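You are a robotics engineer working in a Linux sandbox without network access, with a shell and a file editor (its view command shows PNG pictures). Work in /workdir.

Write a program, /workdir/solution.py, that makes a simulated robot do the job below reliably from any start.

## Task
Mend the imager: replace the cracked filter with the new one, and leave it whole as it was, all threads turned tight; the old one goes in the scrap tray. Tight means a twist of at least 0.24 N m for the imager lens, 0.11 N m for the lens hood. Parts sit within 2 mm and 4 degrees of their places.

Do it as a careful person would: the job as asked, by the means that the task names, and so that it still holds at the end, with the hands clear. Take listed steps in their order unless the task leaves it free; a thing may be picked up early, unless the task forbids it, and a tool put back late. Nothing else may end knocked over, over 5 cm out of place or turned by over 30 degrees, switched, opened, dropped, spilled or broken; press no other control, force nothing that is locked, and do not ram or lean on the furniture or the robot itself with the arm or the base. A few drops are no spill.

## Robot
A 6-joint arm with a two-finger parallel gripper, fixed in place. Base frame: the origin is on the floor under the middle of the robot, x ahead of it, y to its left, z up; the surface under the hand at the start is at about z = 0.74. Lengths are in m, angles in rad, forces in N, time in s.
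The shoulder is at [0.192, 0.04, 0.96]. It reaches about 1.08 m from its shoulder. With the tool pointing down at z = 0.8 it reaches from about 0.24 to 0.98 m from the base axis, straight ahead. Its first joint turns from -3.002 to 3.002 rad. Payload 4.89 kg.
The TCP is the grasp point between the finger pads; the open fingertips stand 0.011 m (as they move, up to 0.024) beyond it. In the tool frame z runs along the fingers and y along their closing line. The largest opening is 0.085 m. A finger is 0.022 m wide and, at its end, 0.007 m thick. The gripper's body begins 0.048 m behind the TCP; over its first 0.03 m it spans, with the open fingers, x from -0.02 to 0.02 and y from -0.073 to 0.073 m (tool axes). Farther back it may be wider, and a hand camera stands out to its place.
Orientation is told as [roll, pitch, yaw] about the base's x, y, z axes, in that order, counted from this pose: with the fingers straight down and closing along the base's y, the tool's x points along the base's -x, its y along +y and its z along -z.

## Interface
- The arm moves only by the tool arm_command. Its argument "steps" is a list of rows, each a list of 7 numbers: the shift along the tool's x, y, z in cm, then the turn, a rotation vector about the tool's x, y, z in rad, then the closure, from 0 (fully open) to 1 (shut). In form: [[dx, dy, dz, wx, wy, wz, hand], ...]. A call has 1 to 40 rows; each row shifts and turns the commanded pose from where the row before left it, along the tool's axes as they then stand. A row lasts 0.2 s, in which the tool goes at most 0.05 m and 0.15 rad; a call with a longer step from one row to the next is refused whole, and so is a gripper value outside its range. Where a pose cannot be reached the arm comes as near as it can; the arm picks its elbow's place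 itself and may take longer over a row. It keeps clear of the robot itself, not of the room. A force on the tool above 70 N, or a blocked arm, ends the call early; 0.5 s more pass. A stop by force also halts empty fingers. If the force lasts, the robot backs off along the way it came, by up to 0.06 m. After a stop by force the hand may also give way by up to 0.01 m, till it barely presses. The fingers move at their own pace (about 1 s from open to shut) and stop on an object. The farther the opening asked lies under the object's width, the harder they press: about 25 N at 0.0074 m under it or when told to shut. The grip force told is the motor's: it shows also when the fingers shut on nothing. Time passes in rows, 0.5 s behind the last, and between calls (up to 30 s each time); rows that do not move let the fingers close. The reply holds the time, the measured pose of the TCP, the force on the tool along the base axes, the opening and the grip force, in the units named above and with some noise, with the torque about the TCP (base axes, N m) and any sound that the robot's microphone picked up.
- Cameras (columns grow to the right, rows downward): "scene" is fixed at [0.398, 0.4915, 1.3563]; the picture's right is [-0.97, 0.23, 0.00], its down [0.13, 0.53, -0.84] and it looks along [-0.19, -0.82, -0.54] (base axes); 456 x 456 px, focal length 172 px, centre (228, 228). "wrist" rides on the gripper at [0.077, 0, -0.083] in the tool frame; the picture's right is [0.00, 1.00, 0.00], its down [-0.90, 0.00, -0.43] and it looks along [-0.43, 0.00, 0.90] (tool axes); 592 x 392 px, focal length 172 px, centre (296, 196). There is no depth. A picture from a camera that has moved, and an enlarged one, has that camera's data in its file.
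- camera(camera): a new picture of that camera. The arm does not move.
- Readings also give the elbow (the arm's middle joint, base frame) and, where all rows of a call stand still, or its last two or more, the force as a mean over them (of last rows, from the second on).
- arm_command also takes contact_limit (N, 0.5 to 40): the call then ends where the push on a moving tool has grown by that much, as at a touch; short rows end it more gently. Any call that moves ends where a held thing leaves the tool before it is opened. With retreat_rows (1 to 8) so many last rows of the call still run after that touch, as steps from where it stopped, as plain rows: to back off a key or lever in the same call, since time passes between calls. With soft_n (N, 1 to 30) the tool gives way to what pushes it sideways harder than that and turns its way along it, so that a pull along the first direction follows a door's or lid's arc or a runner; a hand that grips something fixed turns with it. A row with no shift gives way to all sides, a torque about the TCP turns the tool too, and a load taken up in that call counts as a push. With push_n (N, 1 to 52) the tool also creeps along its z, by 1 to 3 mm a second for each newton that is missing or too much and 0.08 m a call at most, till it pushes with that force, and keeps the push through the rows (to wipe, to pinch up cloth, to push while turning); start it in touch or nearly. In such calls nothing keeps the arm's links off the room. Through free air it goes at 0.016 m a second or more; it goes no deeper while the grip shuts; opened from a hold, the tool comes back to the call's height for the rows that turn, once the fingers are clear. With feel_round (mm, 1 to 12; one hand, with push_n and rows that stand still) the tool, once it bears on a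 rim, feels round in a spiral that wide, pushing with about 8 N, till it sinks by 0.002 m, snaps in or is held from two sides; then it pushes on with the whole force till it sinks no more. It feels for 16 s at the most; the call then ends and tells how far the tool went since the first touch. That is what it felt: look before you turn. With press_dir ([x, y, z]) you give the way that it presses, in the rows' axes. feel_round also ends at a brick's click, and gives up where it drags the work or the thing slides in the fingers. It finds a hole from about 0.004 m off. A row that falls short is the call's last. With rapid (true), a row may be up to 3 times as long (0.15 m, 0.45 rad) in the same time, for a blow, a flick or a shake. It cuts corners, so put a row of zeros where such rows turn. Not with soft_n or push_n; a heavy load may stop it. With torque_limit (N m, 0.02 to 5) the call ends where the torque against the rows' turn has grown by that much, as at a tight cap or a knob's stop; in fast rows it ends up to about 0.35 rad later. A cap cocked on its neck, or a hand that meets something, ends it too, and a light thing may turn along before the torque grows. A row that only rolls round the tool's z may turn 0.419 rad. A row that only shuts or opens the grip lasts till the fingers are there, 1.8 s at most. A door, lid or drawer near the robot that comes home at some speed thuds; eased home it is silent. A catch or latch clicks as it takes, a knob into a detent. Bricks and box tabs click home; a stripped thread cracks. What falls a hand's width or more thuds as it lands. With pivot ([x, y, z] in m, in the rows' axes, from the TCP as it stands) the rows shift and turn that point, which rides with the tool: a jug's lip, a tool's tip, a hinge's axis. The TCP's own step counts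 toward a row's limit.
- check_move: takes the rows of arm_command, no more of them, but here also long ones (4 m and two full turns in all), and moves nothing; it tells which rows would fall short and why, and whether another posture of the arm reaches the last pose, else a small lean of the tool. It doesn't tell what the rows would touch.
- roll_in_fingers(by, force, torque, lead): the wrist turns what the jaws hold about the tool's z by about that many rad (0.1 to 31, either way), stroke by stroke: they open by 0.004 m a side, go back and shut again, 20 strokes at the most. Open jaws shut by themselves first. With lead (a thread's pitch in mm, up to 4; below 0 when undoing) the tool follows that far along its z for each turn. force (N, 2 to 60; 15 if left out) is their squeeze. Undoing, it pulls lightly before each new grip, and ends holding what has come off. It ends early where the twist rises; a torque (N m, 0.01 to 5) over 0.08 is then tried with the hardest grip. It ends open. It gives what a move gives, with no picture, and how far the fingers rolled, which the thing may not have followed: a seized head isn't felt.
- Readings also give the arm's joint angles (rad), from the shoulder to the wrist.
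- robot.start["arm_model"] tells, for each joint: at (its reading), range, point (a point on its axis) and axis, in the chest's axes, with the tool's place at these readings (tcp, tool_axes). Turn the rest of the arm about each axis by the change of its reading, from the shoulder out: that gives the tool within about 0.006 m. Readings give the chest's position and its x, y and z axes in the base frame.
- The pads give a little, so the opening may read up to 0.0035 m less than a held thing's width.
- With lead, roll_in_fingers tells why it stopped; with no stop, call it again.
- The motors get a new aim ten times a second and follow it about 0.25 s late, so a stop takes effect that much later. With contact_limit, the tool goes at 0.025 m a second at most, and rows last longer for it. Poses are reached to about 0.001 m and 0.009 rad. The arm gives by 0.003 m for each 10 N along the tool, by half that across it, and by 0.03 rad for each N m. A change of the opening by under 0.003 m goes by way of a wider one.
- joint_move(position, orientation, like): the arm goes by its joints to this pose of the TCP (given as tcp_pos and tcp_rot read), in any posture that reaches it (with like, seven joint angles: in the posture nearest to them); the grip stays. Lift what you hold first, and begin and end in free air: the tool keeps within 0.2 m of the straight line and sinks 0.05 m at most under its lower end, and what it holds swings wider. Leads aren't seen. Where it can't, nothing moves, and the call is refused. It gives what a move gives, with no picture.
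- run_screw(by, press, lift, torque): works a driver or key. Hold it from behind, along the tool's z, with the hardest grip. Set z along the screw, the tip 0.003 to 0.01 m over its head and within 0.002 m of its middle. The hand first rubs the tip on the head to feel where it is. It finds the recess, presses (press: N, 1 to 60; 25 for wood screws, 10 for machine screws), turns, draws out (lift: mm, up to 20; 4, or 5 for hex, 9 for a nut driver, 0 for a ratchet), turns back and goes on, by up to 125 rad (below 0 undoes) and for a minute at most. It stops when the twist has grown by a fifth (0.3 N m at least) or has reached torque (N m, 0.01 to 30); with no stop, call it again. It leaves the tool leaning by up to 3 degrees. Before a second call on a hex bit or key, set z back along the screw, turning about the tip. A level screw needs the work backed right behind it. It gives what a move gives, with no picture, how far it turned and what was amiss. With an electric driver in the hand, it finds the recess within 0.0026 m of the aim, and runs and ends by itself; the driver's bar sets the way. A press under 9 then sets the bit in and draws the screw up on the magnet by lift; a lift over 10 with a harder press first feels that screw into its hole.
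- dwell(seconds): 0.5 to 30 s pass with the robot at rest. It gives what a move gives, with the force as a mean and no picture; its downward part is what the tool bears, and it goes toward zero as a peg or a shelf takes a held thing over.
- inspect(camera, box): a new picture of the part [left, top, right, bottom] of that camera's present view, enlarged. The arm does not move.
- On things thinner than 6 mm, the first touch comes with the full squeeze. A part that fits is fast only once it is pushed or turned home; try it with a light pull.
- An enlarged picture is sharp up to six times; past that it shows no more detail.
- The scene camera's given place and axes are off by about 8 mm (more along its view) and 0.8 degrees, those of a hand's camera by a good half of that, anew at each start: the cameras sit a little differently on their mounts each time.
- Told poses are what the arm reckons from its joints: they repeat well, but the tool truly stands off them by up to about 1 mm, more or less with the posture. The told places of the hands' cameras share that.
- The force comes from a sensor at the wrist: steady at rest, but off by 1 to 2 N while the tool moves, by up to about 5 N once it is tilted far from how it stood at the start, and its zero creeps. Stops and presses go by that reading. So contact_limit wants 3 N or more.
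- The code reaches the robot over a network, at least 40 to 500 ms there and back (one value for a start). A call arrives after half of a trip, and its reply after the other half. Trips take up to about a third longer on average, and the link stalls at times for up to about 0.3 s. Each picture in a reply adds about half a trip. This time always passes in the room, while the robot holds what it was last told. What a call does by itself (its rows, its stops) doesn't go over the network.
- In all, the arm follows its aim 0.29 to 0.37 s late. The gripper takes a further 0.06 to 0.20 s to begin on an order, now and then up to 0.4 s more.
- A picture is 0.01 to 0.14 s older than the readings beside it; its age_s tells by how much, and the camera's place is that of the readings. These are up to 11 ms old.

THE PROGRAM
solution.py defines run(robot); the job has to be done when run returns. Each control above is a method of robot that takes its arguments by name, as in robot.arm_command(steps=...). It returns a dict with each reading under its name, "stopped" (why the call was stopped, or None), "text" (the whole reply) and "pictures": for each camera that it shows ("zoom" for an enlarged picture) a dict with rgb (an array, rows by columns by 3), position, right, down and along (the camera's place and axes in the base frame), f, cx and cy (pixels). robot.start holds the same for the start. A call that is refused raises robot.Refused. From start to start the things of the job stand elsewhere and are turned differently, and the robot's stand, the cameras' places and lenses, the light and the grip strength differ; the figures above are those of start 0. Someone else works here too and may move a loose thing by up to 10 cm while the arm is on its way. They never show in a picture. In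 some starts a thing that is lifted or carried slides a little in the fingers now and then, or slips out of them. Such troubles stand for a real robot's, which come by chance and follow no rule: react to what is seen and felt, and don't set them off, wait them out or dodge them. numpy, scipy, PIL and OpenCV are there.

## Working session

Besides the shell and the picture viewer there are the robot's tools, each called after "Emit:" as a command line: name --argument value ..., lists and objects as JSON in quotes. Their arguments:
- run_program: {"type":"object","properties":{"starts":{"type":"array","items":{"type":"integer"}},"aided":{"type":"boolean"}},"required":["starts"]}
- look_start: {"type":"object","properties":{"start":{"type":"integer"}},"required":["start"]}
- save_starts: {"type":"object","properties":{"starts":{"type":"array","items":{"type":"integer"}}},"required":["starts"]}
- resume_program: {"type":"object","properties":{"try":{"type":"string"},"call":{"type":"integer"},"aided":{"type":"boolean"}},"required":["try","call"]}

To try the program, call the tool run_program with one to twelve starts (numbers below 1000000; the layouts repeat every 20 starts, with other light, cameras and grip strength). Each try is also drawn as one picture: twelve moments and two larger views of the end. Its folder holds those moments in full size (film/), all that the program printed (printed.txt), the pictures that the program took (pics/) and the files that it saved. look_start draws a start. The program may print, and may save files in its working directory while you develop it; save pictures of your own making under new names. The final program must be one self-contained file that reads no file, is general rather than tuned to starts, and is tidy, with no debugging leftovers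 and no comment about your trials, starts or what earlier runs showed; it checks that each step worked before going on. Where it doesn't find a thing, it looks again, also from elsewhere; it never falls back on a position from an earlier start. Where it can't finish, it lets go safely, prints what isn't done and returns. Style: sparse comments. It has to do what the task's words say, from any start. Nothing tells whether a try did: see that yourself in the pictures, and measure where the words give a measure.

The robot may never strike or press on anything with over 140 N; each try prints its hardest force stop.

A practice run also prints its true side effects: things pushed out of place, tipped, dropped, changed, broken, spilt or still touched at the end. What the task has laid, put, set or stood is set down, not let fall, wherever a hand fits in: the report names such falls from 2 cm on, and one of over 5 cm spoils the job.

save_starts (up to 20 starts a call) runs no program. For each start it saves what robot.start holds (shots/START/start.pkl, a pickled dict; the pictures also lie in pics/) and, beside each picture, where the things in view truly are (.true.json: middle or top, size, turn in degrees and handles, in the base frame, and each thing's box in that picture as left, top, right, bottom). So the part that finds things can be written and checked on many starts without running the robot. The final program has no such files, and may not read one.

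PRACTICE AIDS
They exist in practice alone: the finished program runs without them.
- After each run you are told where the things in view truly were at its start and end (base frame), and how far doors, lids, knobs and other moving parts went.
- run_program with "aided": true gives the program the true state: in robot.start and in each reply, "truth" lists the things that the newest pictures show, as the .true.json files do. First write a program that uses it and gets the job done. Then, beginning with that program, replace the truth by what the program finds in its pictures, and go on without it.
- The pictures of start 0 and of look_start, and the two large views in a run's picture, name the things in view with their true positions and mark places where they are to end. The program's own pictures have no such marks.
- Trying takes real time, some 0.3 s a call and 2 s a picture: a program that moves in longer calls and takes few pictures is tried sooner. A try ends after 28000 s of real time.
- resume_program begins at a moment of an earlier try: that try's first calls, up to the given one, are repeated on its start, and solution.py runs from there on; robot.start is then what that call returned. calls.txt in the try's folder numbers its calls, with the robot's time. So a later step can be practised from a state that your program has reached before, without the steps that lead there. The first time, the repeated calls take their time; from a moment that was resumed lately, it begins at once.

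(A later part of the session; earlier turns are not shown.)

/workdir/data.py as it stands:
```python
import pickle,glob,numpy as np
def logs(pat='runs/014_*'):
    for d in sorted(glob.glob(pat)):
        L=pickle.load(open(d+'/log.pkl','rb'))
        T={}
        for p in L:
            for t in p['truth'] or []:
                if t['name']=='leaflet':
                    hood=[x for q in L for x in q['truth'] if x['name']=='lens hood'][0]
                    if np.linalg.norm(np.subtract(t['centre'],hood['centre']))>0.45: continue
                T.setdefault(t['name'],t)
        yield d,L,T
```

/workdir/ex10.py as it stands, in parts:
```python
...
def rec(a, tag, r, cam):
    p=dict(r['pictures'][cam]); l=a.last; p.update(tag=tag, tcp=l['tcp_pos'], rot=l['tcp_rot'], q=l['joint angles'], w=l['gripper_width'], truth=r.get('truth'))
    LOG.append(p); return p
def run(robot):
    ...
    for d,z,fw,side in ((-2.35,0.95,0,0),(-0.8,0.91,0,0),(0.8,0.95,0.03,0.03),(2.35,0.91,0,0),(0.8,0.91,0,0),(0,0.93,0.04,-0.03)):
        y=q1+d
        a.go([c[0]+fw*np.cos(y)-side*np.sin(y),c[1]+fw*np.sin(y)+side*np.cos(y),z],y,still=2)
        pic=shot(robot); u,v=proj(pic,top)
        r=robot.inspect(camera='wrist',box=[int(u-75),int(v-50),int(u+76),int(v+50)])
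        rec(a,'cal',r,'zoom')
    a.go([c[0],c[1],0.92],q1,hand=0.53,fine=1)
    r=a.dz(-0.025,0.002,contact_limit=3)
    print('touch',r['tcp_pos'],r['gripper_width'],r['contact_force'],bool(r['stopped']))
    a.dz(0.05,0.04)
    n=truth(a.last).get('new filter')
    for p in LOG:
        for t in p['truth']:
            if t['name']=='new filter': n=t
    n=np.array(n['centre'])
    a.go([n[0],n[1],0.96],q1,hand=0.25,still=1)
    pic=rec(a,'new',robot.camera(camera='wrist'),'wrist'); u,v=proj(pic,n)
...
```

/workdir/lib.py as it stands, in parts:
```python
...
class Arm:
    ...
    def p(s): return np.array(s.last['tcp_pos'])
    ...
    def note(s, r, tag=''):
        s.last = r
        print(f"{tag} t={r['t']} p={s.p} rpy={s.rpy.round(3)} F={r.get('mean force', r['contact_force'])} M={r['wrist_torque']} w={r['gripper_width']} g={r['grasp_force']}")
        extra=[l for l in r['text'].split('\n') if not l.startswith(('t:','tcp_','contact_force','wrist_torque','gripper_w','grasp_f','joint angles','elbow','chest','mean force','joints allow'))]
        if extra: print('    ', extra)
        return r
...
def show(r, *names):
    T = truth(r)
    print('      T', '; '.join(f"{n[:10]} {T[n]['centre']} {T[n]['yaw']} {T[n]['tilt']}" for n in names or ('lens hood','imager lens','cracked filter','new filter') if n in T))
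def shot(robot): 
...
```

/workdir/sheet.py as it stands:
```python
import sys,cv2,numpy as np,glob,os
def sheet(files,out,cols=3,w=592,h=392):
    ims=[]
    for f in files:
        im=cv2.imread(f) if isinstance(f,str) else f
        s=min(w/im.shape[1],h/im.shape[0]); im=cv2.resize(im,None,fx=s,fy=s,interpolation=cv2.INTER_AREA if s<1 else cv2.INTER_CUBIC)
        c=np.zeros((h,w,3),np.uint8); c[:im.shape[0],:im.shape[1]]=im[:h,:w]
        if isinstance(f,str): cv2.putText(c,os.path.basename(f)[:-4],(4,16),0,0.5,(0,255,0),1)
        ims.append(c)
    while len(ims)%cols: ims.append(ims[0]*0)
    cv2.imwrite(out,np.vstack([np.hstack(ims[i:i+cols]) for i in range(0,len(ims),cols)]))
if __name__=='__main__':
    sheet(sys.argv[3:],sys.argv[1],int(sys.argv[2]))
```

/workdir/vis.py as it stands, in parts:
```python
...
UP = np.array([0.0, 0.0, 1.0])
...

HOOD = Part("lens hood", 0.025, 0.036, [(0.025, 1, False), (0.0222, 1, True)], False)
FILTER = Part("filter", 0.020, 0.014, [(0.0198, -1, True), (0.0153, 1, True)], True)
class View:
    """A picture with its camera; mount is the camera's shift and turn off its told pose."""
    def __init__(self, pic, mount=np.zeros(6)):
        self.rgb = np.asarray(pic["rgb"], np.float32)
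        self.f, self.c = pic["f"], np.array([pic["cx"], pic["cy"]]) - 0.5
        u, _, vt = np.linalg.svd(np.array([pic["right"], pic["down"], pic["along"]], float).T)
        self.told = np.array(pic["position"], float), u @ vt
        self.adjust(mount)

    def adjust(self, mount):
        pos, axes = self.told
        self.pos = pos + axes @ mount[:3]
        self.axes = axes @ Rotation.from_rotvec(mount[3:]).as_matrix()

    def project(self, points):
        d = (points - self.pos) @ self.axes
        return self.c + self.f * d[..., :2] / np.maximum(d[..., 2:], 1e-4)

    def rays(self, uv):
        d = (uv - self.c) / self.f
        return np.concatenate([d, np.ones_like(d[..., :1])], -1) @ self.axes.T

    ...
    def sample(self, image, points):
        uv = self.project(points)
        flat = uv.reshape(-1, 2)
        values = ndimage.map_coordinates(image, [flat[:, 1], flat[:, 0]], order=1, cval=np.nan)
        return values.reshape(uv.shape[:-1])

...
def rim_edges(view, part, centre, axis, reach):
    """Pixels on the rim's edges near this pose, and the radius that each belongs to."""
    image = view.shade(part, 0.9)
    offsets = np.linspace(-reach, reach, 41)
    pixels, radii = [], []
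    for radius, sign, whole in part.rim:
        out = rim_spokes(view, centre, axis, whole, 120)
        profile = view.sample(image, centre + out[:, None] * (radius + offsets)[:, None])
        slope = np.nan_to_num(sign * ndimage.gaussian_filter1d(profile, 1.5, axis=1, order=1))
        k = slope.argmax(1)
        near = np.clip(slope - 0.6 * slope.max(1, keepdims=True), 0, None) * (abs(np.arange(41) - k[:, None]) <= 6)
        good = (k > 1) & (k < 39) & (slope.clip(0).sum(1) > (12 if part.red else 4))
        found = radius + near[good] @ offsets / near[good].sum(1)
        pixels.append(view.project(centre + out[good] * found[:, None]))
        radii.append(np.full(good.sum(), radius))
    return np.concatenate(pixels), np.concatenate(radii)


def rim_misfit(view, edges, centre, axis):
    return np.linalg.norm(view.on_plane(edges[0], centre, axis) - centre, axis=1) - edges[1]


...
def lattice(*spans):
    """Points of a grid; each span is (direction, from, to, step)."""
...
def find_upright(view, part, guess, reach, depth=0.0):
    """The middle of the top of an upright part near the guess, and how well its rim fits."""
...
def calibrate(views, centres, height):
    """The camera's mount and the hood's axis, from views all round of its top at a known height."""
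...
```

View /workdir/v/a.png

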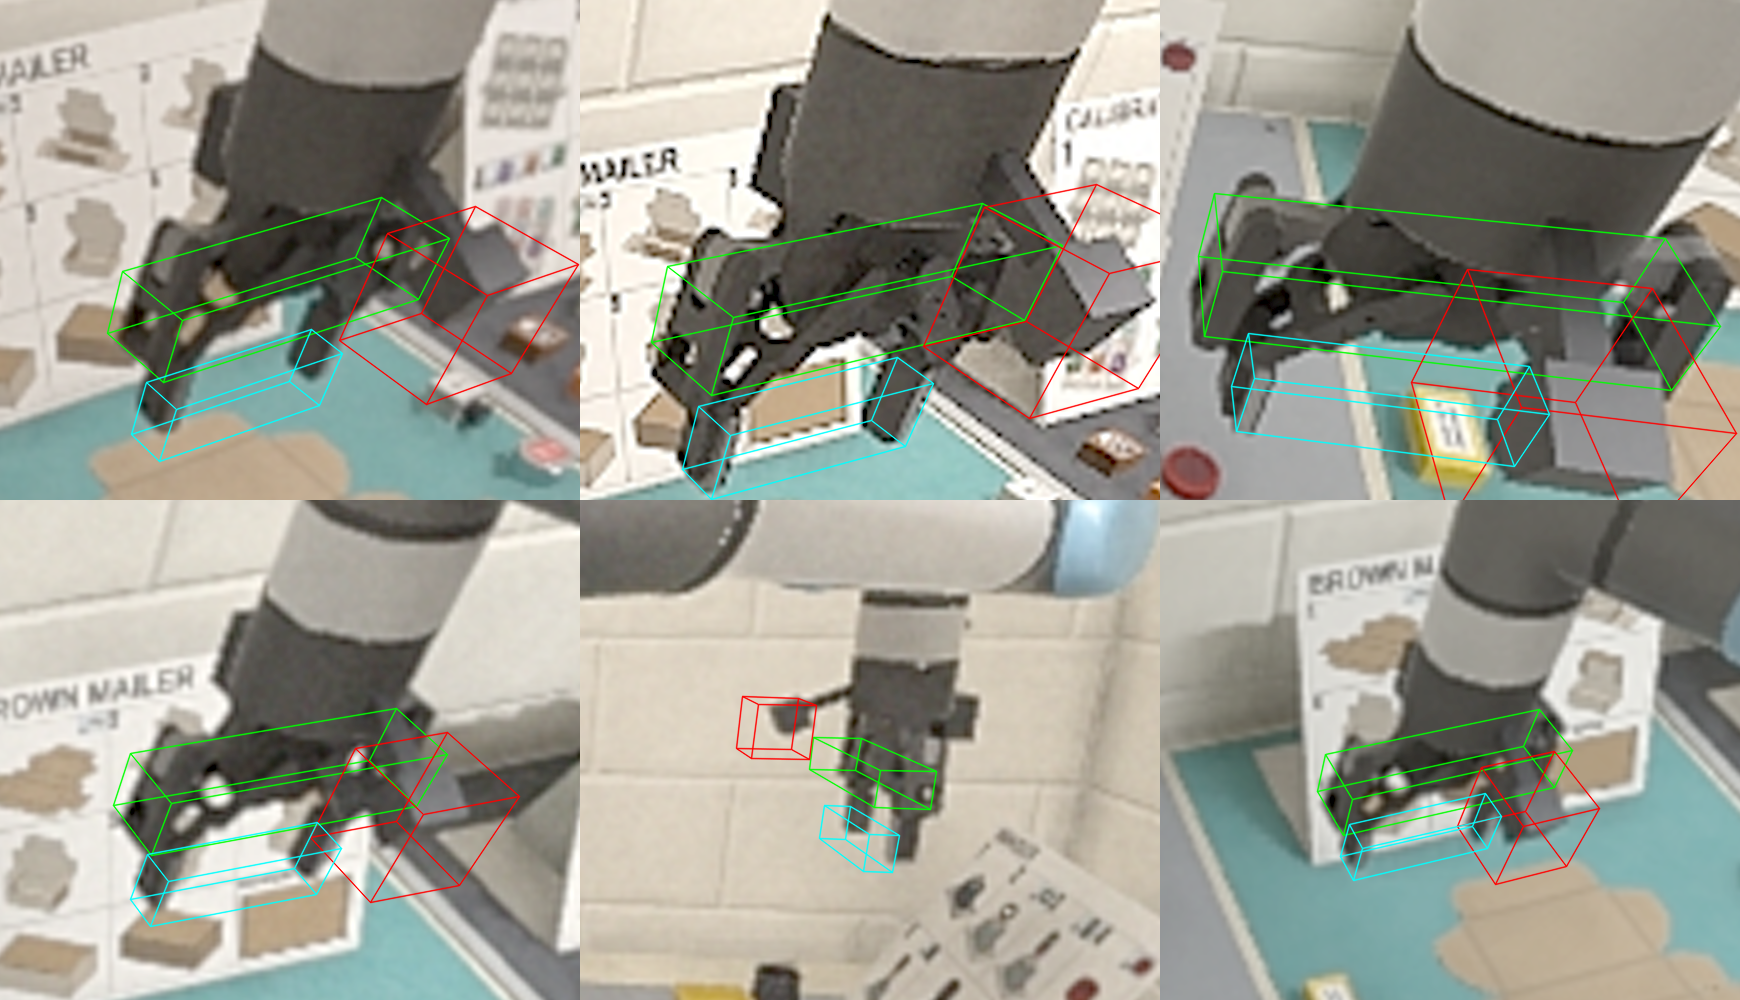

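```bash
cd /workdir && cat > find.py <<'E'
from vis import *
TABLE=0.74
def seen(view, points, hand=True):
    d = (points - view.pos) @ view.axes
    x, y = d[..., 0] / d[..., 2], d[..., 1] / d[..., 2]
    ok = d[..., 2] > 0.02
    if hand:
        ok &= ~((y > 0.12) & (abs(x) < 0.5 + 1.2 * y))
    return ok

def read(view, image, points):
    return np.where(seen(view, points, view.on_hand), view.sample(image, points), np.nan)

def imager_votes(views, spots):
    """How much each spot on the table looks like the foot of a dark column with red glass in its top."""
    total, count = np.zeros(len(spots)), np.zeros(len(spots))
    for view in views:
        light = np.log(cv2.GaussianBlur(view.rgb.max(2), (0, 0), 0.8) + 10)
        red = cv2.GaussianBlur((view.rgb[..., 0] - view.rgb[..., 1:].max(2)) / (view.rgb.max(2) + 20), (0, 0), 1.0)
        side = np.cross(spots - view.pos, UP)
        side /= np.linalg.norm(side, axis=1, keepdims=True) + 1e-9
        marks = []
        for height, half, clear in ((0.13, 0.016, 0.04), (0.09, 0.01, 0.045), (0.045, 0.018, 0.055)):
            at = spots + height * UP
            core = np.mean([read(view, light, at + k * half * side) for k in (-1, 0, 1)], 0)
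            flanks = [read(view, light, at + k * clear * side) for k in (-1, 1)]
            marks.append(np.clip(np.minimum(*flanks) - core, -0.3, 0.6) / 0.6)
        mark = np.mean(marks, 0) * 0.5 + 0.5 * np.min(marks, 0)
        mark += np.clip(read(view, red, spots + 0.128 * UP) / 0.2, 0, 1) * 0.5 * (mark > 0.2)
        total += np.nan_to_num(mark)
        count += np.isfinite(mark)
    return total / (count + 1)

def peaks(points, score, apart, most):
    score, found = score.copy(), []
    for _ in range(most):
        k = np.argmax(score)
        found.append((points[k], score[k]))
        score[np.linalg.norm(points - points[k], axis=1) < apart] = -np.inf
    return found
E
cat > t_find.py <<'E'
from find import *; from data import *; import json,time
np.set_printoptions(precision=3,suppress=True,linewidth=200)
spots=lattice(((1,0,0),-0.3,1.0,0.008),((0,1,0),-1,1,0.008))+TABLE*UP
r=np.linalg.norm(spots[:,:2],axis=1); spots=spots[(r>0.3)&(r<1.0)]
def V(p,h):
    v=View(p); v.on_hand=h; return v
def rep(tag,views,c):
    t=time.time(); s=imager_votes(views,spots); P=peaks(spots,s,0.06,4)
    print(tag,' '.join(f"{sc:.2f}@{np.linalg.norm(p[:2]-c[:2])*1000:.0f}" for p,sc in P),'%.1fs'%(time.time()-t))
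for i in range(20):
    s=pickle.load(open(f'shots/{i}/start.pkl','rb'))
    c=[t['centre'] for f in glob.glob(f'shots/{i}/pics/*.true.json') for t in json.load(open(f))['things'] if t['name'] in('lens hood','imager lens','lamp ring')][0]
    rep(i,[V(s['pictures']['wrist'],True),V(s['pictures']['scene'],False)],np.array(c))
for d,L,T in logs():
    rep(d[-2:],[V(p,p['tag']!='scene') for p in L if p['tag'] in('start','scene','pan')],np.array(T['lens hood']['centre']))
E
python3 t_find.py
```

```text
0 0.63@17 0.52@215 0.51@769 0.49@88 0.1s
1 0.75@25 0.66@61 0.50@973 0.50@1172 0.1s
2 0.84@4 0.68@227 0.64@422 0.58@642 0.1s
3 0.75@15 0.53@716 0.52@1256 0.49@404 0.1s
4 0.85@9 0.71@383 0.70@462 0.69@250 0.1s
5 0.75@13 0.62@466 0.59@91 0.41@146 0.1s
6 0.75@18 0.73@284 0.60@388 0.52@1221 0.1s
7 0.61@124 0.57@35 0.47@187 0.36@397 0.1s
8 0.88@11 0.56@55 0.41@297 0.37@429 0.1s
9 0.58@40 0.54@70 0.47@1205 0.46@553 0.1s
10 0.75@28 0.64@238 0.52@157 0.51@63 0.1s
11 0.56@63 0.54@1180 0.53@27 0.50@806 0.1s
12 0.75@8 0.67@280 0.58@445 0.45@177 0.1s
13 0.75@11 0.74@283 0.71@353 0.66@367 0.1s
14 0.91@13 0.77@240 0.57@698 0.55@412 0.1s
15 0.78@8 0.68@394 0.66@201 0.53@558 0.1s
16 0.87@25 0.79@54 0.52@506 0.41@85 0.1s
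17 0.87@9 0.60@67 0.50@1432 0.50@1449 0.1s
18 0.98@4 0.67@309 0.62@237 0.46@339 0.1s
19 0.74@15 0.52@69 0.50@1100 0.47@974 0.1s
20 0.99@9 0.89@264 0.57@742 0.56@790 0.2s
21 0.75@29 0.60@36 0.41@862 0.37@530 0.2s
24 0.95@19 0.61@217 0.50@565 0.32@231 0.2s
25 1.22@6 0.64@175 0.33@755 0.27@244 0.2s
26 1.02@6 0.80@67 0.65@73 0.61@923 0.2s
30 1.00@13 0.73@236 0.53@324 0.52@1000 0.2s
31 0.85@13 0.69@52 0.38@99 0.37@663 0.2s
32 0.60@54 0.56@43 0.51@1228 0.50@1108 0.2s
33 0.91@15 0.75@52 0.54@1035 0.53@75 0.2s
37 0.89@13 0.55@439 0.40@985 0.39@381 0.2s
```

```bash
cd /workdir && cat >> find.py <<'E'

def stereo(a, b):
    """Points in space that two views from side by side both show."""
    grey = [v.rgb.mean(2).astype(np.uint8) for v in (a, b)]
    uv = cv2.goodFeaturesToTrack(grey[0], 4000, 0.004, 3)
    if uv is None:
        return np.zeros((0, 3))
    uv = uv.reshape(-1, 2)
    guess = b.project(a.pos + 0.35 * a.rays(uv)).astype(np.float32)
    track = dict(winSize=(9, 9), maxLevel=2, flags=cv2.OPTFLOW_USE_INITIAL_FLOW)
    to, ok, error = cv2.calcOpticalFlowPyrLK(*grey, uv, guess.copy(), **track)
    back, ok2, _ = cv2.calcOpticalFlowPyrLK(*grey[::-1], to, (to + uv - guess).astype(np.float32), **track)
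    ra, rb = a.rays(uv), b.rays(to)
    normal = np.cross(ra, rb)
    depth = (np.cross(b.pos - a.pos, rb) * normal).sum(1) / ((normal ** 2).sum(1) + 1e-12)
    points = a.pos + ra * depth[:, None]
    good = (ok.ravel() & ok2.ravel() > 0) & (error.ravel() < 10) & (np.linalg.norm(back - uv, axis=1) < 0.4)
    good &= (np.linalg.norm(b.project(points) - to, axis=1) < 0.7) & (depth > 0.08) & (depth < 0.6)
    return points[good & seen(a, points) & seen(b, points)]
E
cat > t_st.py <<'E'
from find import *; from data import *; import json,time
from sheet import sheet
np.set_printoptions(precision=3,suppress=True,linewidth=200)
ims=[]
for d,L,T in logs():
    top=np.array(T['lens hood']['centre'])+[0,0,0.018]
    V=[View(p) for p in L if p['tag']=='cal']
    F=[find_upright(v,HOOD,top,0.012,0.008) for v in V]
    m,c,e=calibrate(V,[f[0] for f in F],0.882)
    A=[View(p,m) for p in L if p['tag']=='map']; B=[View(p,m) for p in L if p['tag']=='map2']
    P=np.concatenate([stereo(a,b) for a,b in zip(A,B)])
    n=np.array([len(x) for x in cKDTree(P).query_ball_point(P,0.02)])
    P=P[n>=5]
    # ortho
    S=0.002; N=400
    g=np.stack(np.meshgrid(np.arange(N),np.arange(N)),-1)*S-N*S/2+c[:2]; G=np.dstack([g,np.full((N,N),0.74)])
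    for v in A+B: v.on_hand=True
    O=np.nan_to_num(np.nanmedian([np.dstack([read(v,v.rgb[...,k],G) for k in (2,1,0)]) for v in A],0)).astype(np.uint8).copy()
    for p in P[np.argsort(P[:,2])]:
        if p[2]<0.755: continue
        col=cv2.applyColorMap(np.uint8([[np.clip((p[2]-0.74)/0.3*255,0,255)]]),cv2.COLORMAP_JET)[0,0].tolist()
        cv2.circle(O,tuple(((p[:2]-c[:2])/S+N/2).astype(int)),1,col,-1)
    l=T['leaflet']; cv2.polylines(O,[cv2.boxPoints((tuple((np.array(l['centre'][:2])-c[:2])/S+N/2),(l['size'][0]/S,l['size'][1]/S),l['yaw'])).astype(int)],True,(255,0,255))
    cv2.putText(O,d[-2:],(5,20),0,0.6,(0,255,0),2)
    ims.append(O)
sheet(ims,'v/a.png',4,440,440)
E
python3 t_st.py 2>&1 | grep -v -i warn | tail
```

```text
  O=np.nan_to_num(np.nanmedian([np.dstack([read(v,v.rgb[...,k],G) for k in (2,1,0)]) for v in A],0)).astype(np.uint8).copy()
```

View /workdir/v/a.png

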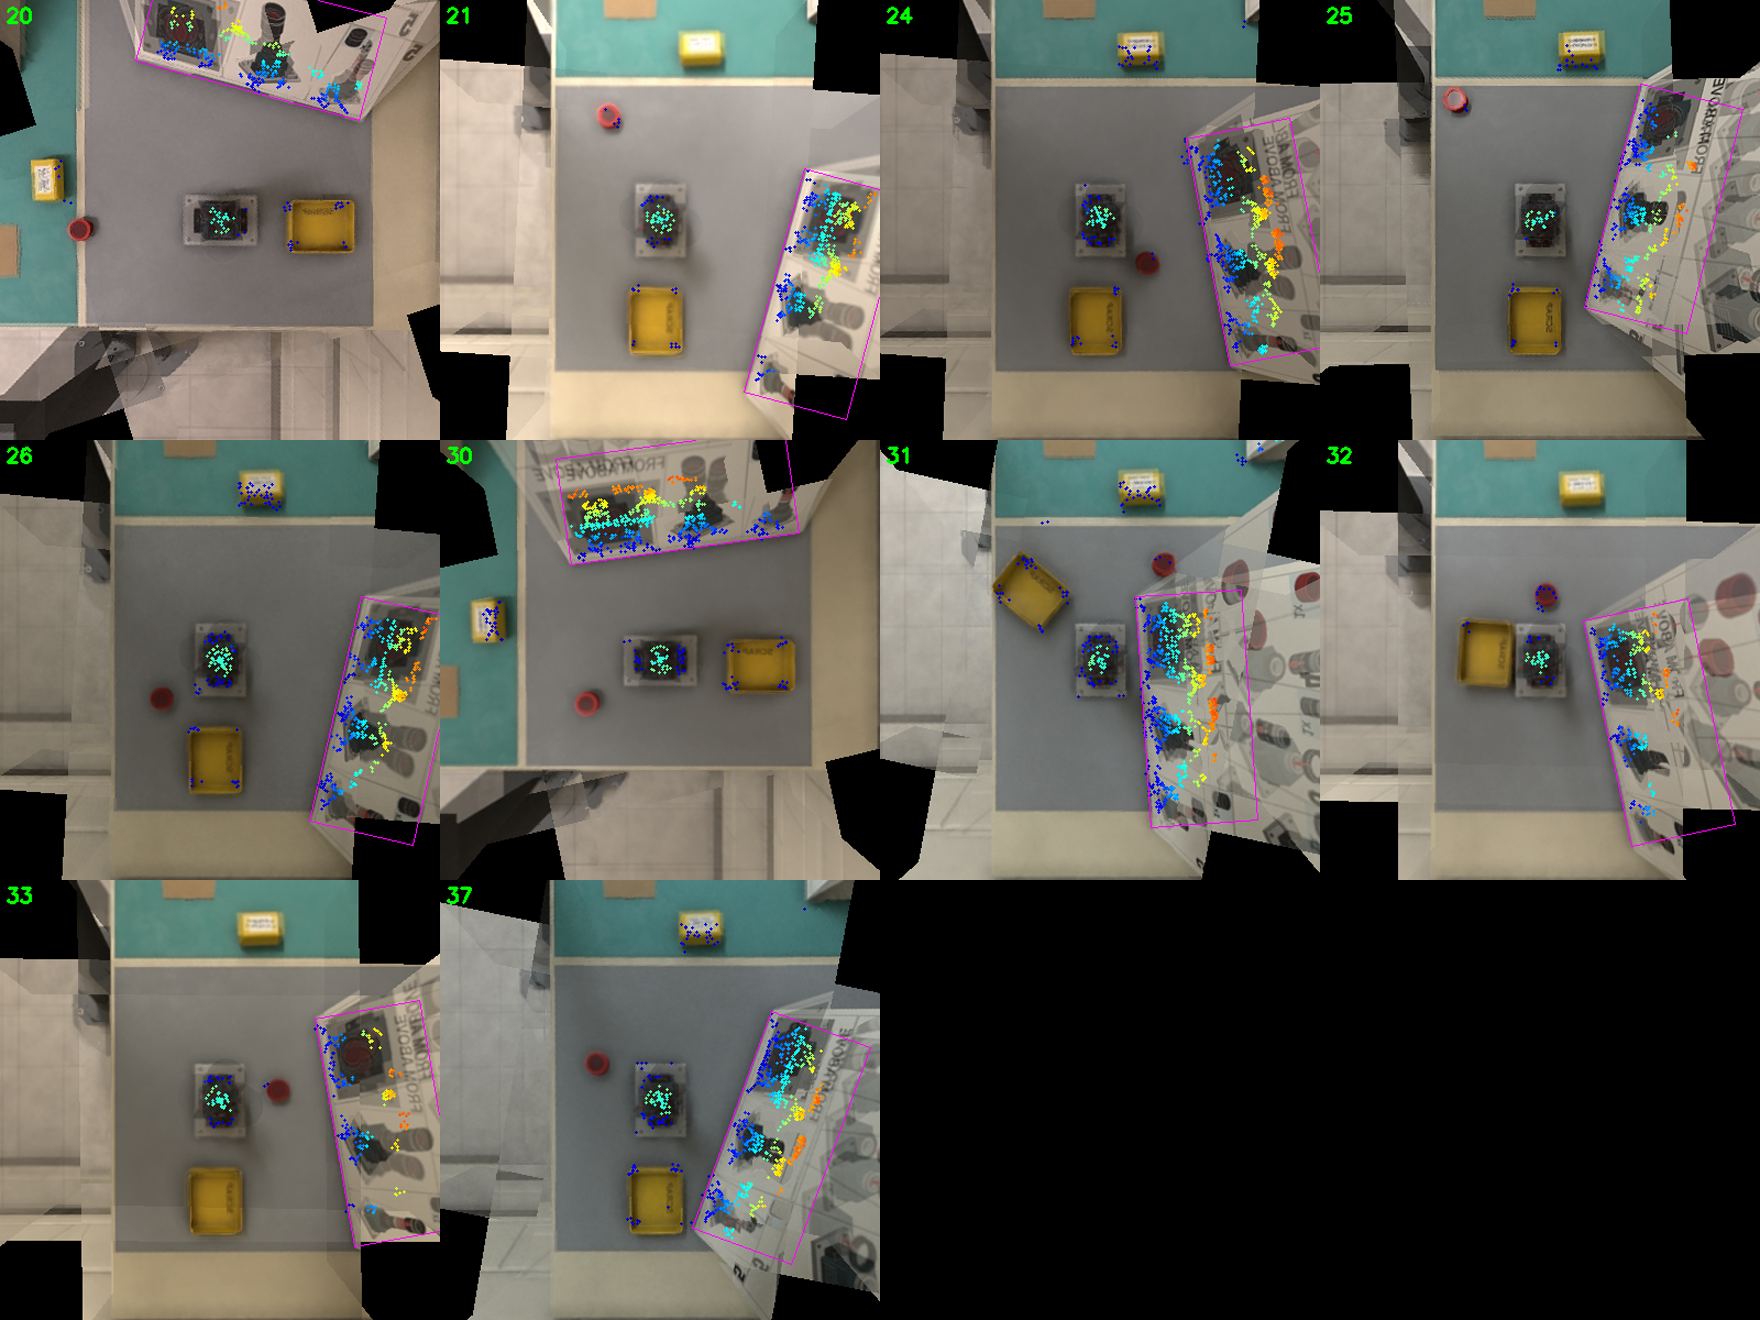

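```bash
cd /workdir && cat > t_rad.py <<'E'
from data import *; from vis import *; import vis
from sheet import sheet
np.set_printoptions(precision=2,suppress=True,linewidth=200)
HOOD.rim=[(0.0247,1,False),(0.0224,1,True)]
ims=[]
for d,L,T in logs():
    top=np.array(T['lens hood']['centre'])+[0,0,0.018]
    V=[View(p) for p in L if p['tag']=='cal']
    F=[find_upright(v,HOOD,top,0.012,0.016) for v in V]
    edges=[rim_edges(v,HOOD,f[0],UP,0.001) for v,f in zip(V,F)]
    def mis(x):
        for v in V: v.adjust(x[:6]/1000)
        c=np.array([x[6]/1000,x[7]/1000,0.882])
        return np.concatenate([1000*rim_misfit(v,e,c,UP)-np.where(e[1]>0.024,x[8],x[9]) for v,e in zip(V,edges)])
    x=np.r_[np.zeros(6),top[:2]*1000,0,0]; x=least_squares(mis,x).x; x=least_squares(mis,x,loss='cauchy',f_scale=0.25).x
    c=np.array([x[6]/1000,x[7]/1000,0.882])
    def crack(v,c):
        G=lattice(((1,0,0),-0.016,0.016,0.00025),((0,1,0),-0.016,0.016,0.00025)); n=int(len(G)**.5)
        im=v.sample(cv2.GaussianBlur(v.rgb[...,1],(0,0),0.8),G+c).reshape(n,n).astype(np.float32)
        th=cv2.morphologyEx(im,cv2.MORPH_TOPHAT,np.ones((9,9)))
        return np.percentile(th[np.linalg.norm(G,axis=1).reshape(n,n)<0.011],96)
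    nf=np.array(T['new filter']['centre'])+[0,0,0.007]
    v=View([p for p in L if p['tag']=='newz'][0],x[:6]/1000); n,s=find_upright(v,FILTER,nf,0.012)
    print(d[-2:],x[:6],x[6:8]-top[:2]*1000,x[8:],'share',np.array([f[1] for f in F]),'crack',np.array([crack(w,c-[0,0,0.014]) for w in V]).round(0),round(crack(v,n)))
    w=V[0]; im=np.clip((w.rgb[...,::-1]/255)**0.6*255,0,255).astype(np.uint8).copy()
    for p in edges[0][0]: cv2.circle(im,tuple(np.round(p).astype(int)),0,(0,255,0),-1)
    ims.append(im[40:352,110:480])
sheet(ims,'v/a.png',4,444,374)
E
python3 t_rad.py
```

```text
20 [  0.79  -1.96 -14.3   -5.45  -0.95  -4.46] [-0.48 -0.16] [ 0.01 -0.01] share [0.99 0.98 0.98 0.99 0.99 0.97] crack [103.  52. 120.  62.  85. 125.] 2
21 [-2.29  1.4  -3.3   2.32  0.24 -8.8 ] [-0.01 -0.61] [0.06 0.05] share [0.99 0.96 0.97 0.58 0.99 0.98] crack [101.  94. 128. 107.  98. 124.] 1
24 [  3.94  -4.09 -13.66   0.81  -3.38  -2.73] [-0.04 -0.37] [0.09 0.07] share [0.99 0.97 0.95 0.6  0.94 0.98] crack [ 84.  85. 106.  86.  79.  98.] 1
25 [ -1.96   3.65   6.47   2.85   0.68 -10.91] [-0.11 -0.21] [0.02 0.03] share [0.99 0.97 0.97 0.65 0.98 0.98] crack [91. 72. 98. 91. 77. 97.] 2
26 [-1.09 -0.65 -4.34  3.88 10.7   1.93] [-0.33 -0.69] [0.06 0.05] share [0.99 0.99 0.98 0.89 0.98 0.97] crack [64. 60. 83. 70. 60. 75.] 2
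30 [-1.14 -0.82 11.57  1.99 -6.29  7.75] [0.43 0.81] [0.13 0.11] share [0.99 1.   0.97 0.99 0.98 0.65] crack [67. 48. 78. 55. 63. 88.] 1
31 [-3.71 -5.8   4.72 -0.01 18.56  1.69] [-0.14 -0.66] [0.05 0.06] share [0.88 0.9  0.98 0.78 0.96 0.99] crack [115. 108. 129. 105.  99. 141.] 2
32 [-1.84  1.58 -2.22 -1.17  9.65  4.65] [ 0.26 -0.32] [0.16 0.11] share [0.54 0.94 0.98 0.68 0.98 0.97] crack [ 81.  79. 105.  93.  80. 103.] 1
33 [-3.44  0.17  1.09 -3.82 -6.4   9.91] [ 0.35 -0.88] [0.06 0.06] share [0.99 0.62 0.96 0.67 0.97 0.98] crack [ 91.  84. 111.  91.  92. 102.] 1
37 [ 0.15 -1.43 -8.61  7.64 -1.64  4.66] [-0.14  0.26] [0.08 0.08] share [0.94 0.97 0.97 0.88 0.98 1.  ] crack [ 97.  92.  93.  93.  86. 124.] 2
```

View /workdir/v/a.png

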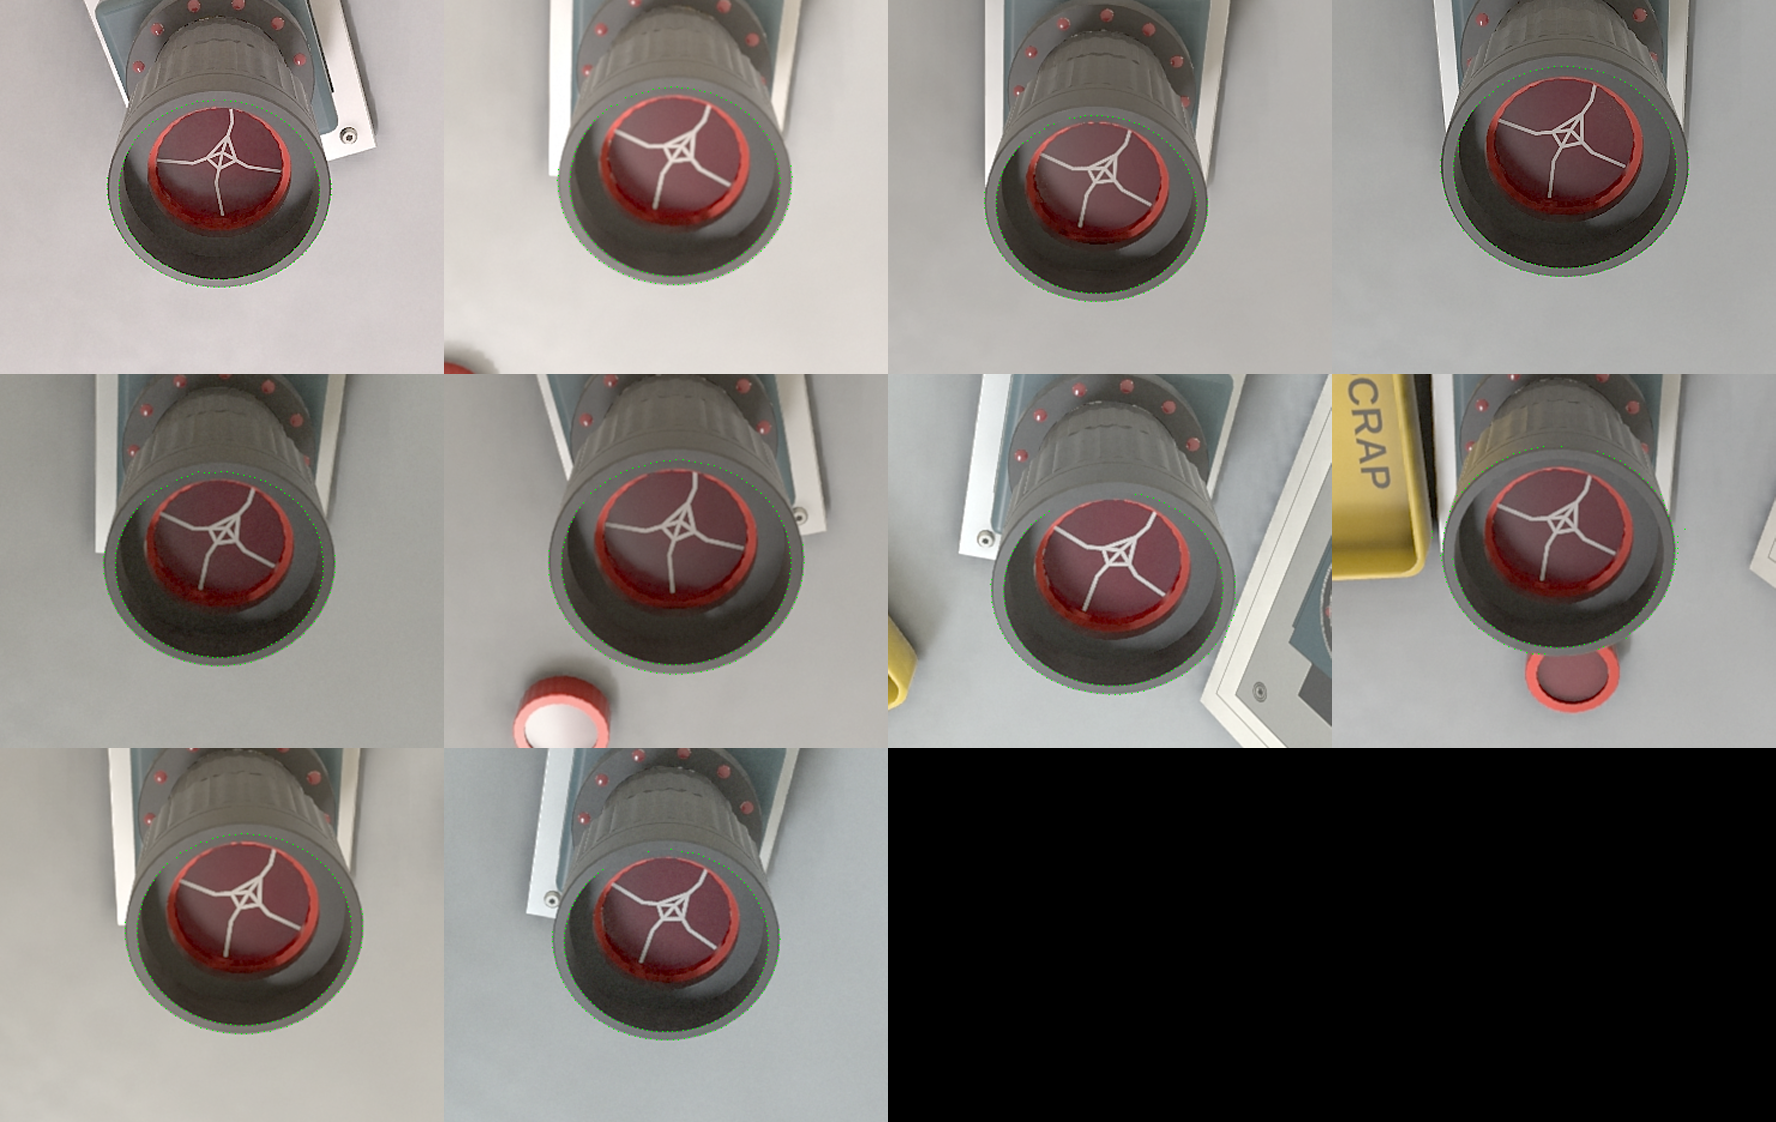

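```bash
cd /workdir && cat > main.py <<'E'
"""Replaces the imager's cracked filter: hood off, old filter to the scrap tray, new filter on, hood tight."""
import warnings
from collections import namedtuple

import cv2
import numpy as np
from scipy import ndimage
from scipy.optimize import least_squares
from scipy.spatial import cKDTree
from scipy.spatial.transform import Rotation

X, Y, UP = np.eye(3)
TABLE = 0.74        # first guess; a touch on the hood gives the true height
HOOD_TOP = 0.142    # over the table, screwed home
FILTER_TOP = 0.128
TRAY = (0.11, 0.09, 0.026)
TRAY_FLOOR = 0.004
FINGERTIP = 0.0225  # beyond the TCP, half shut
LOOKOUT = 0.34      # a height of the TCP over the table that clears all that stands on it
THREAD_LEAD = 0.75  # mm
TIGHT = 0.3         # N m, through the hood into the lens below it

# rim: the edges of the top face as (radius, sign of the outward step in shade, seen all round).
Part = namedtuple("Part", "name radius height rim red grip_depth")
HOOD = Part("lens hood", 0.025, 0.036, ((0.02477, 1, False), (0.02246, 1, True)), False, 0.026)
FILTER = Part("filter", 0.02, 0.014, ((0.0198, -1, True), (0.01517, 1, True)), True, 0.0115)
Pose = namedtuple("Pose", "top axis share")


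class Trouble(Exception):
    """A step has not worked."""


def lattice(*spans):
    """The points of a grid; each span is (direction, from, to, step)."""
    points = np.zeros(3)
    for direction, low, high, step in spans:
        points = points[..., None, :] + np.arange(low, high + step / 2, step)[:, None] * direction
    return points


def square(centre, half, step):
    return centre + lattice((X, -half, half, step), (Y, -half, half, step))


def spokes(axis, count):
    side = np.cross(axis, X if abs(axis[0]) < 0.9 else Y)
    side /= np.linalg.norm(side)
    turn = np.arange(count) * 2 * np.pi / count
    return np.outer(np.cos(turn), side) + np.outer(np.sin(turn), np.cross(axis, side))


def apart(a, b):
    return np.linalg.norm((a - b)[..., :2], axis=-1)


def peaks(points, score, spacing, least, most):
    points, score, found = points.reshape(-1, 3), np.nan_to_num(score, nan=-np.inf).ravel(), []
    while len(found) < most and score.max() > least:
        found.append(points[score.argmax()])
        score[apart(points, found[-1]) < spacing] = -np.inf
    return found


def tool_axes(yaw, pitch=0.0, roll=0.0):
    return Rotation.from_euler("xyz", [roll, pitch, yaw]).as_matrix() * [-1, 1, -1]


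class View:
    """A picture and its camera; mount is the camera's shift and turn off its told pose."""

    def __init__(self, picture, mount=np.zeros(6), on_hand=True):
        self.rgb = np.asarray(picture["rgb"], np.float32)
        self.f, self.middle = picture["f"], np.array([picture["cx"], picture["cy"]]) - 0.5
        u, _, vt = np.linalg.svd(np.array([picture[k] for k in ("right", "down", "along")], float).T)
        self.told = np.array(picture["position"], float), u @ vt
        self.adjust(mount)
        rows, columns = np.indices(self.rgb.shape[:2])
        x, y = (columns - self.middle[0]) / self.f, (rows - self.middle[1]) / self.f
        self.blind = (on_hand & (y > 0.12) & (abs(x) < 0.5 + 1.2 * y)).astype(np.uint8)

    def adjust(self, mount):
        pos, axes = self.told
        self.pos = pos + axes @ mount[:3]
        self.axes = axes @ Rotation.from_rotvec(mount[3:]).as_matrix()

    def project(self, points):
        d = (points - self.pos) @ self.axes
        return self.middle + self.f * d[..., :2] / np.maximum(d[..., 2:], 1e-6)

    def rays(self, pixels):
        d = (pixels - self.middle) / self.f
        return np.concatenate([d, np.ones_like(d[..., :1])], -1) @ self.axes.T

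    def on_plane(self, pixels, point, normal):
        d = self.rays(pixels)
        return self.pos + d * ((point - self.pos) @ normal / (d @ normal))[..., None]

    def sample(self, image, points):
        pixels = self.project(points).reshape(-1, 2)
        values = ndimage.map_coordinates(image, pixels.T[::-1], np.float32, order=1, cval=np.nan)
        return values.reshape(points.shape[:-1])

    def read(self, image, points):
        """Like sample, but with nan where the hand or something tall is in the way."""
        return self.sample(np.where(self.blind, np.nan, image), points)

    def hide(self, points, radius):
        depth = (points - self.pos) @ self.axes[:, 2]
        for pixel, d in zip(self.project(points[depth > 0.03]), depth[depth > 0.03]):
            cv2.circle(self.blind, (int(pixel[0]), int(pixel[1])), int(self.f * radius / d), 1, -1)

    def shade(self, part, blur):
        image = self.rgb[..., 0] - self.rgb[..., 1] if part.red else self.rgb.mean(2)
        return cv2.GaussianBlur(image, (0, 0), blur)


def rim_spokes(view, top, axis, whole, count):
    out = spokes(axis, count)
    return out if whole else out[out @ (view.pos - top) < 0.015]


def rim_scores(view, part, tops, axis):
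    pixel = np.linalg.norm(tops.mean(0) - view.pos) / view.f
    image, gap = view.shade(part, max(0.8, 0.0004 / pixel)), max(0.0011, 1.2 * pixel)
    steps = []
    for radius, sign, whole in part.rim:
        out = rim_spokes(view, tops.mean(0), axis, whole, 36)
        inner, outer = (view.sample(image, tops[:, None] + out * r) for r in (radius - gap, radius + gap))
        scale = 30.0 if part.red else 3.0 + 0.3 * np.minimum(inner, outer)
        steps.append(np.tanh(sign * (outer - inner) / scale))
    return np.nan_to_num(np.hstack(steps)).mean(1)


def rim_edges(view, part, top, axis, reach=0.001):
    """Pixels on the rim's edges near this pose, and the radius that each belongs to."""
    image, offsets = view.shade(part, 0.9), np.linspace(-reach, reach, 41)
    pixels, radii = [], []
    for radius, sign, whole in part.rim:
        out = rim_spokes(view, top, axis, whole, 120)
        profile = view.sample(image, top + out[:, None] * (radius + offsets)[:, None])
        slope = np.nan_to_num(sign * ndimage.gaussian_filter1d(profile, 1.5, axis=1, order=1)).clip(0)
        k = slope.argmax(1)
        good = (k > 1) & (k < 39) & (slope.sum(1) > (12 if part.red else 4))
        weight = (slope - 0.6 * slope.max(1, keepdims=True)).clip(0) * (abs(np.arange(41) - k[:, None]) <= 6)
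        found = radius + weight[good] @ offsets / weight[good].sum(1)
        pixels.append(view.project(top + out[good] * found[:, None]))
        radii.append(np.full(good.sum(), radius))
    return np.concatenate(pixels), np.concatenate(radii)


def rim_misfit(view, edges, top, axis):
    """In mm."""
    return 1000 * (np.linalg.norm(view.on_plane(edges[0], top, axis) - top, axis=1) - edges[1])


def rim_fit(view, part, top, axis, shifts, turns):
    """Refines a pose along these shifts and about these turns; share tells how much of the rim fits."""
    shifts, turns = np.reshape(shifts, (-1, 3)), np.reshape(turns, (-1, 3))

    def pose(x):
        turn = Rotation.from_rotvec(x[len(shifts):] @ turns / 20)
        return top + x[:len(shifts)] @ shifts / 1000, turn.apply(axis)

    x = np.zeros(len(shifts) + len(turns))
    for reach in (0.0015, 0.0012, 0.001):
        edges = rim_edges(view, part, *pose(x), reach)
        if len(edges[1]) < 30:
            return Pose(top, axis, 0.0)
        x = least_squares(lambda y: rim_misfit(view, edges, *pose(y)), x, loss="cauchy", f_scale=0.25).x
    wanted = sum(len(rim_spokes(view, *pose(x), whole, 120)) for _, _, whole in part.rim)
    return Pose(*pose(x), (abs(rim_misfit(view, edges, *pose(x))) < 0.0004 * 1000).sum() / wanted)


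def find_rim(view, part, tops, axes, shifts, turns=()):
    """The best fit of the part's top face among these places and axes."""
    tops = tops.reshape(-1, 3)
    scores, fits = np.array([rim_scores(view, part, tops, axis) for axis in axes]), []
    for _ in range(5):
        a, k = np.unravel_index(scores.argmax(), scores.shape)
        fits.append(rim_fit(view, part, tops[k], axes[a], shifts, turns))
        scores[a, np.linalg.norm(tops - tops[k], axis=1) < 0.004] = -1
        if fits[-1].share > 0.9:
            break
    return max(fits, key=lambda fit: fit.share)


def find_upright(view, part, guess, reach, depth, step=0.001):
    sight = (guess - view.pos) / abs(guess[2] - view.pos[2])
    tops = square(guess, reach, step)[..., None, :] + lattice((sight, -depth, depth, 3 * step))
    return find_rim(view, part, tops, [UP], np.eye(3) if depth else [X, Y])


def calibrate(views, tops, height):
    """The hand camera's mount and the hood's top, from views all round of that top at a known height."""
    def misfit(x):
        for view in views:
            view.adjust(x[:6] / 1000)
        rims = [rim_misfit(v, e, np.append(x[6:] / 1000, height), UP) for v, e in zip(views, edges)]
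        return np.concatenate(rims + [x[:6] / 20])

    edges = [rim_edges(view, HOOD, top, UP) for view, top in zip(views, tops)]
    x = least_squares(misfit, np.append(np.zeros(6), 1000 * np.mean(tops, 0)[:2])).x
    x = least_squares(misfit, x, loss="cauchy", f_scale=0.25).x
    edges = [rim_edges(view, HOOD, np.append(x[6:] / 1000, height), UP) for view in views]
    x = least_squares(misfit, x, loss="cauchy", f_scale=0.25).x
    if np.median(abs(misfit(x))) > 0.25:
        raise Trouble("the views of the hood disagree")
    return x[:6] / 1000, np.append(x[6:] / 1000, height)


def cracked(view, pose):
    """Whether fine light lines cross the filter's glass."""
    a, b = spokes(pose.axis, 4)[:2]
    grid = lattice((a, -0.016, 0.016, 0.00025), (b, -0.016, 0.016, 0.00025))
    glass = np.nan_to_num(view.sample(cv2.GaussianBlur(view.rgb[..., 1], (0, 0), 0.8), pose.top + grid))
    lines = cv2.morphologyEx(glass, cv2.MORPH_TOPHAT, np.ones((9, 9)))
    return np.percentile(lines[np.linalg.norm(grid, axis=-1) < 0.009], 95) > 15


def imager_votes(view, spots):
    """How much each spot on the table looks like the foot of a dark column with red glass in its top."""
    bright = view.rgb.max(2)
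    light = np.log(cv2.GaussianBlur(bright, (0, 0), 0.8) + 10)
    red = cv2.GaussianBlur((view.rgb[..., 0] - view.rgb[..., 1:].max(2)) / (bright + 20), (0, 0), 1.0)
    side = np.cross(spots - view.pos, UP)
    side /= np.linalg.norm(side, axis=1, keepdims=True) + 1e-9
    marks = []
    for height, inside, outside in ((0.13, 0.016, 0.04), (0.09, 0.01, 0.045), (0.045, 0.018, 0.055)):
        left, a, b, c, right = (view.read(light, spots + height * UP + k * side)
                                for k in (-outside, -inside, 0, inside, outside))
        marks.append(np.clip((np.minimum(left, right) - (a + b + c) / 3) / 0.6, -0.5, 1))
    mark = (np.mean(marks, 0) + np.min(marks, 0)) / 2
    return mark + np.clip(view.read(red, spots + FILTER_TOP * UP) / 0.4, 0, 0.5) * (mark > 0.2)


def stereo(a, b):
    """The points in space that two views from side by side both show."""
    greys = [view.rgb.mean(2).astype(np.uint8) for view in (a, b)]
    corners = cv2.goodFeaturesToTrack(greys[0], 4000, 0.004, 3, mask=1 - a.blind)
    if corners is None:
        return np.zeros((0, 3))
    here = corners.reshape(-1, 2)
    guess = b.project(a.pos + 0.35 * a.rays(here)).astype(np.float32)
    options = dict(winSize=(9, 9), maxLevel=2, flags=cv2.OPTFLOW_USE_INITIAL_FLOW)
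    there, went, error = cv2.calcOpticalFlowPyrLK(*greys, here, guess.copy(), **options)
    back, came, _ = cv2.calcOpticalFlowPyrLK(*greys[::-1], there, there + here - guess, **options)
    normal = np.cross(a.rays(here), b.rays(there))
    depth = (np.cross(b.pos - a.pos, b.rays(there)) * normal).sum(1) / ((normal ** 2).sum(1) + 1e-12)
    points = a.pos + a.rays(here) * depth[:, None]
    good = ((went & came) > 0).ravel() & (error.ravel() < 10) & (np.linalg.norm(back - here, axis=1) < 0.4)
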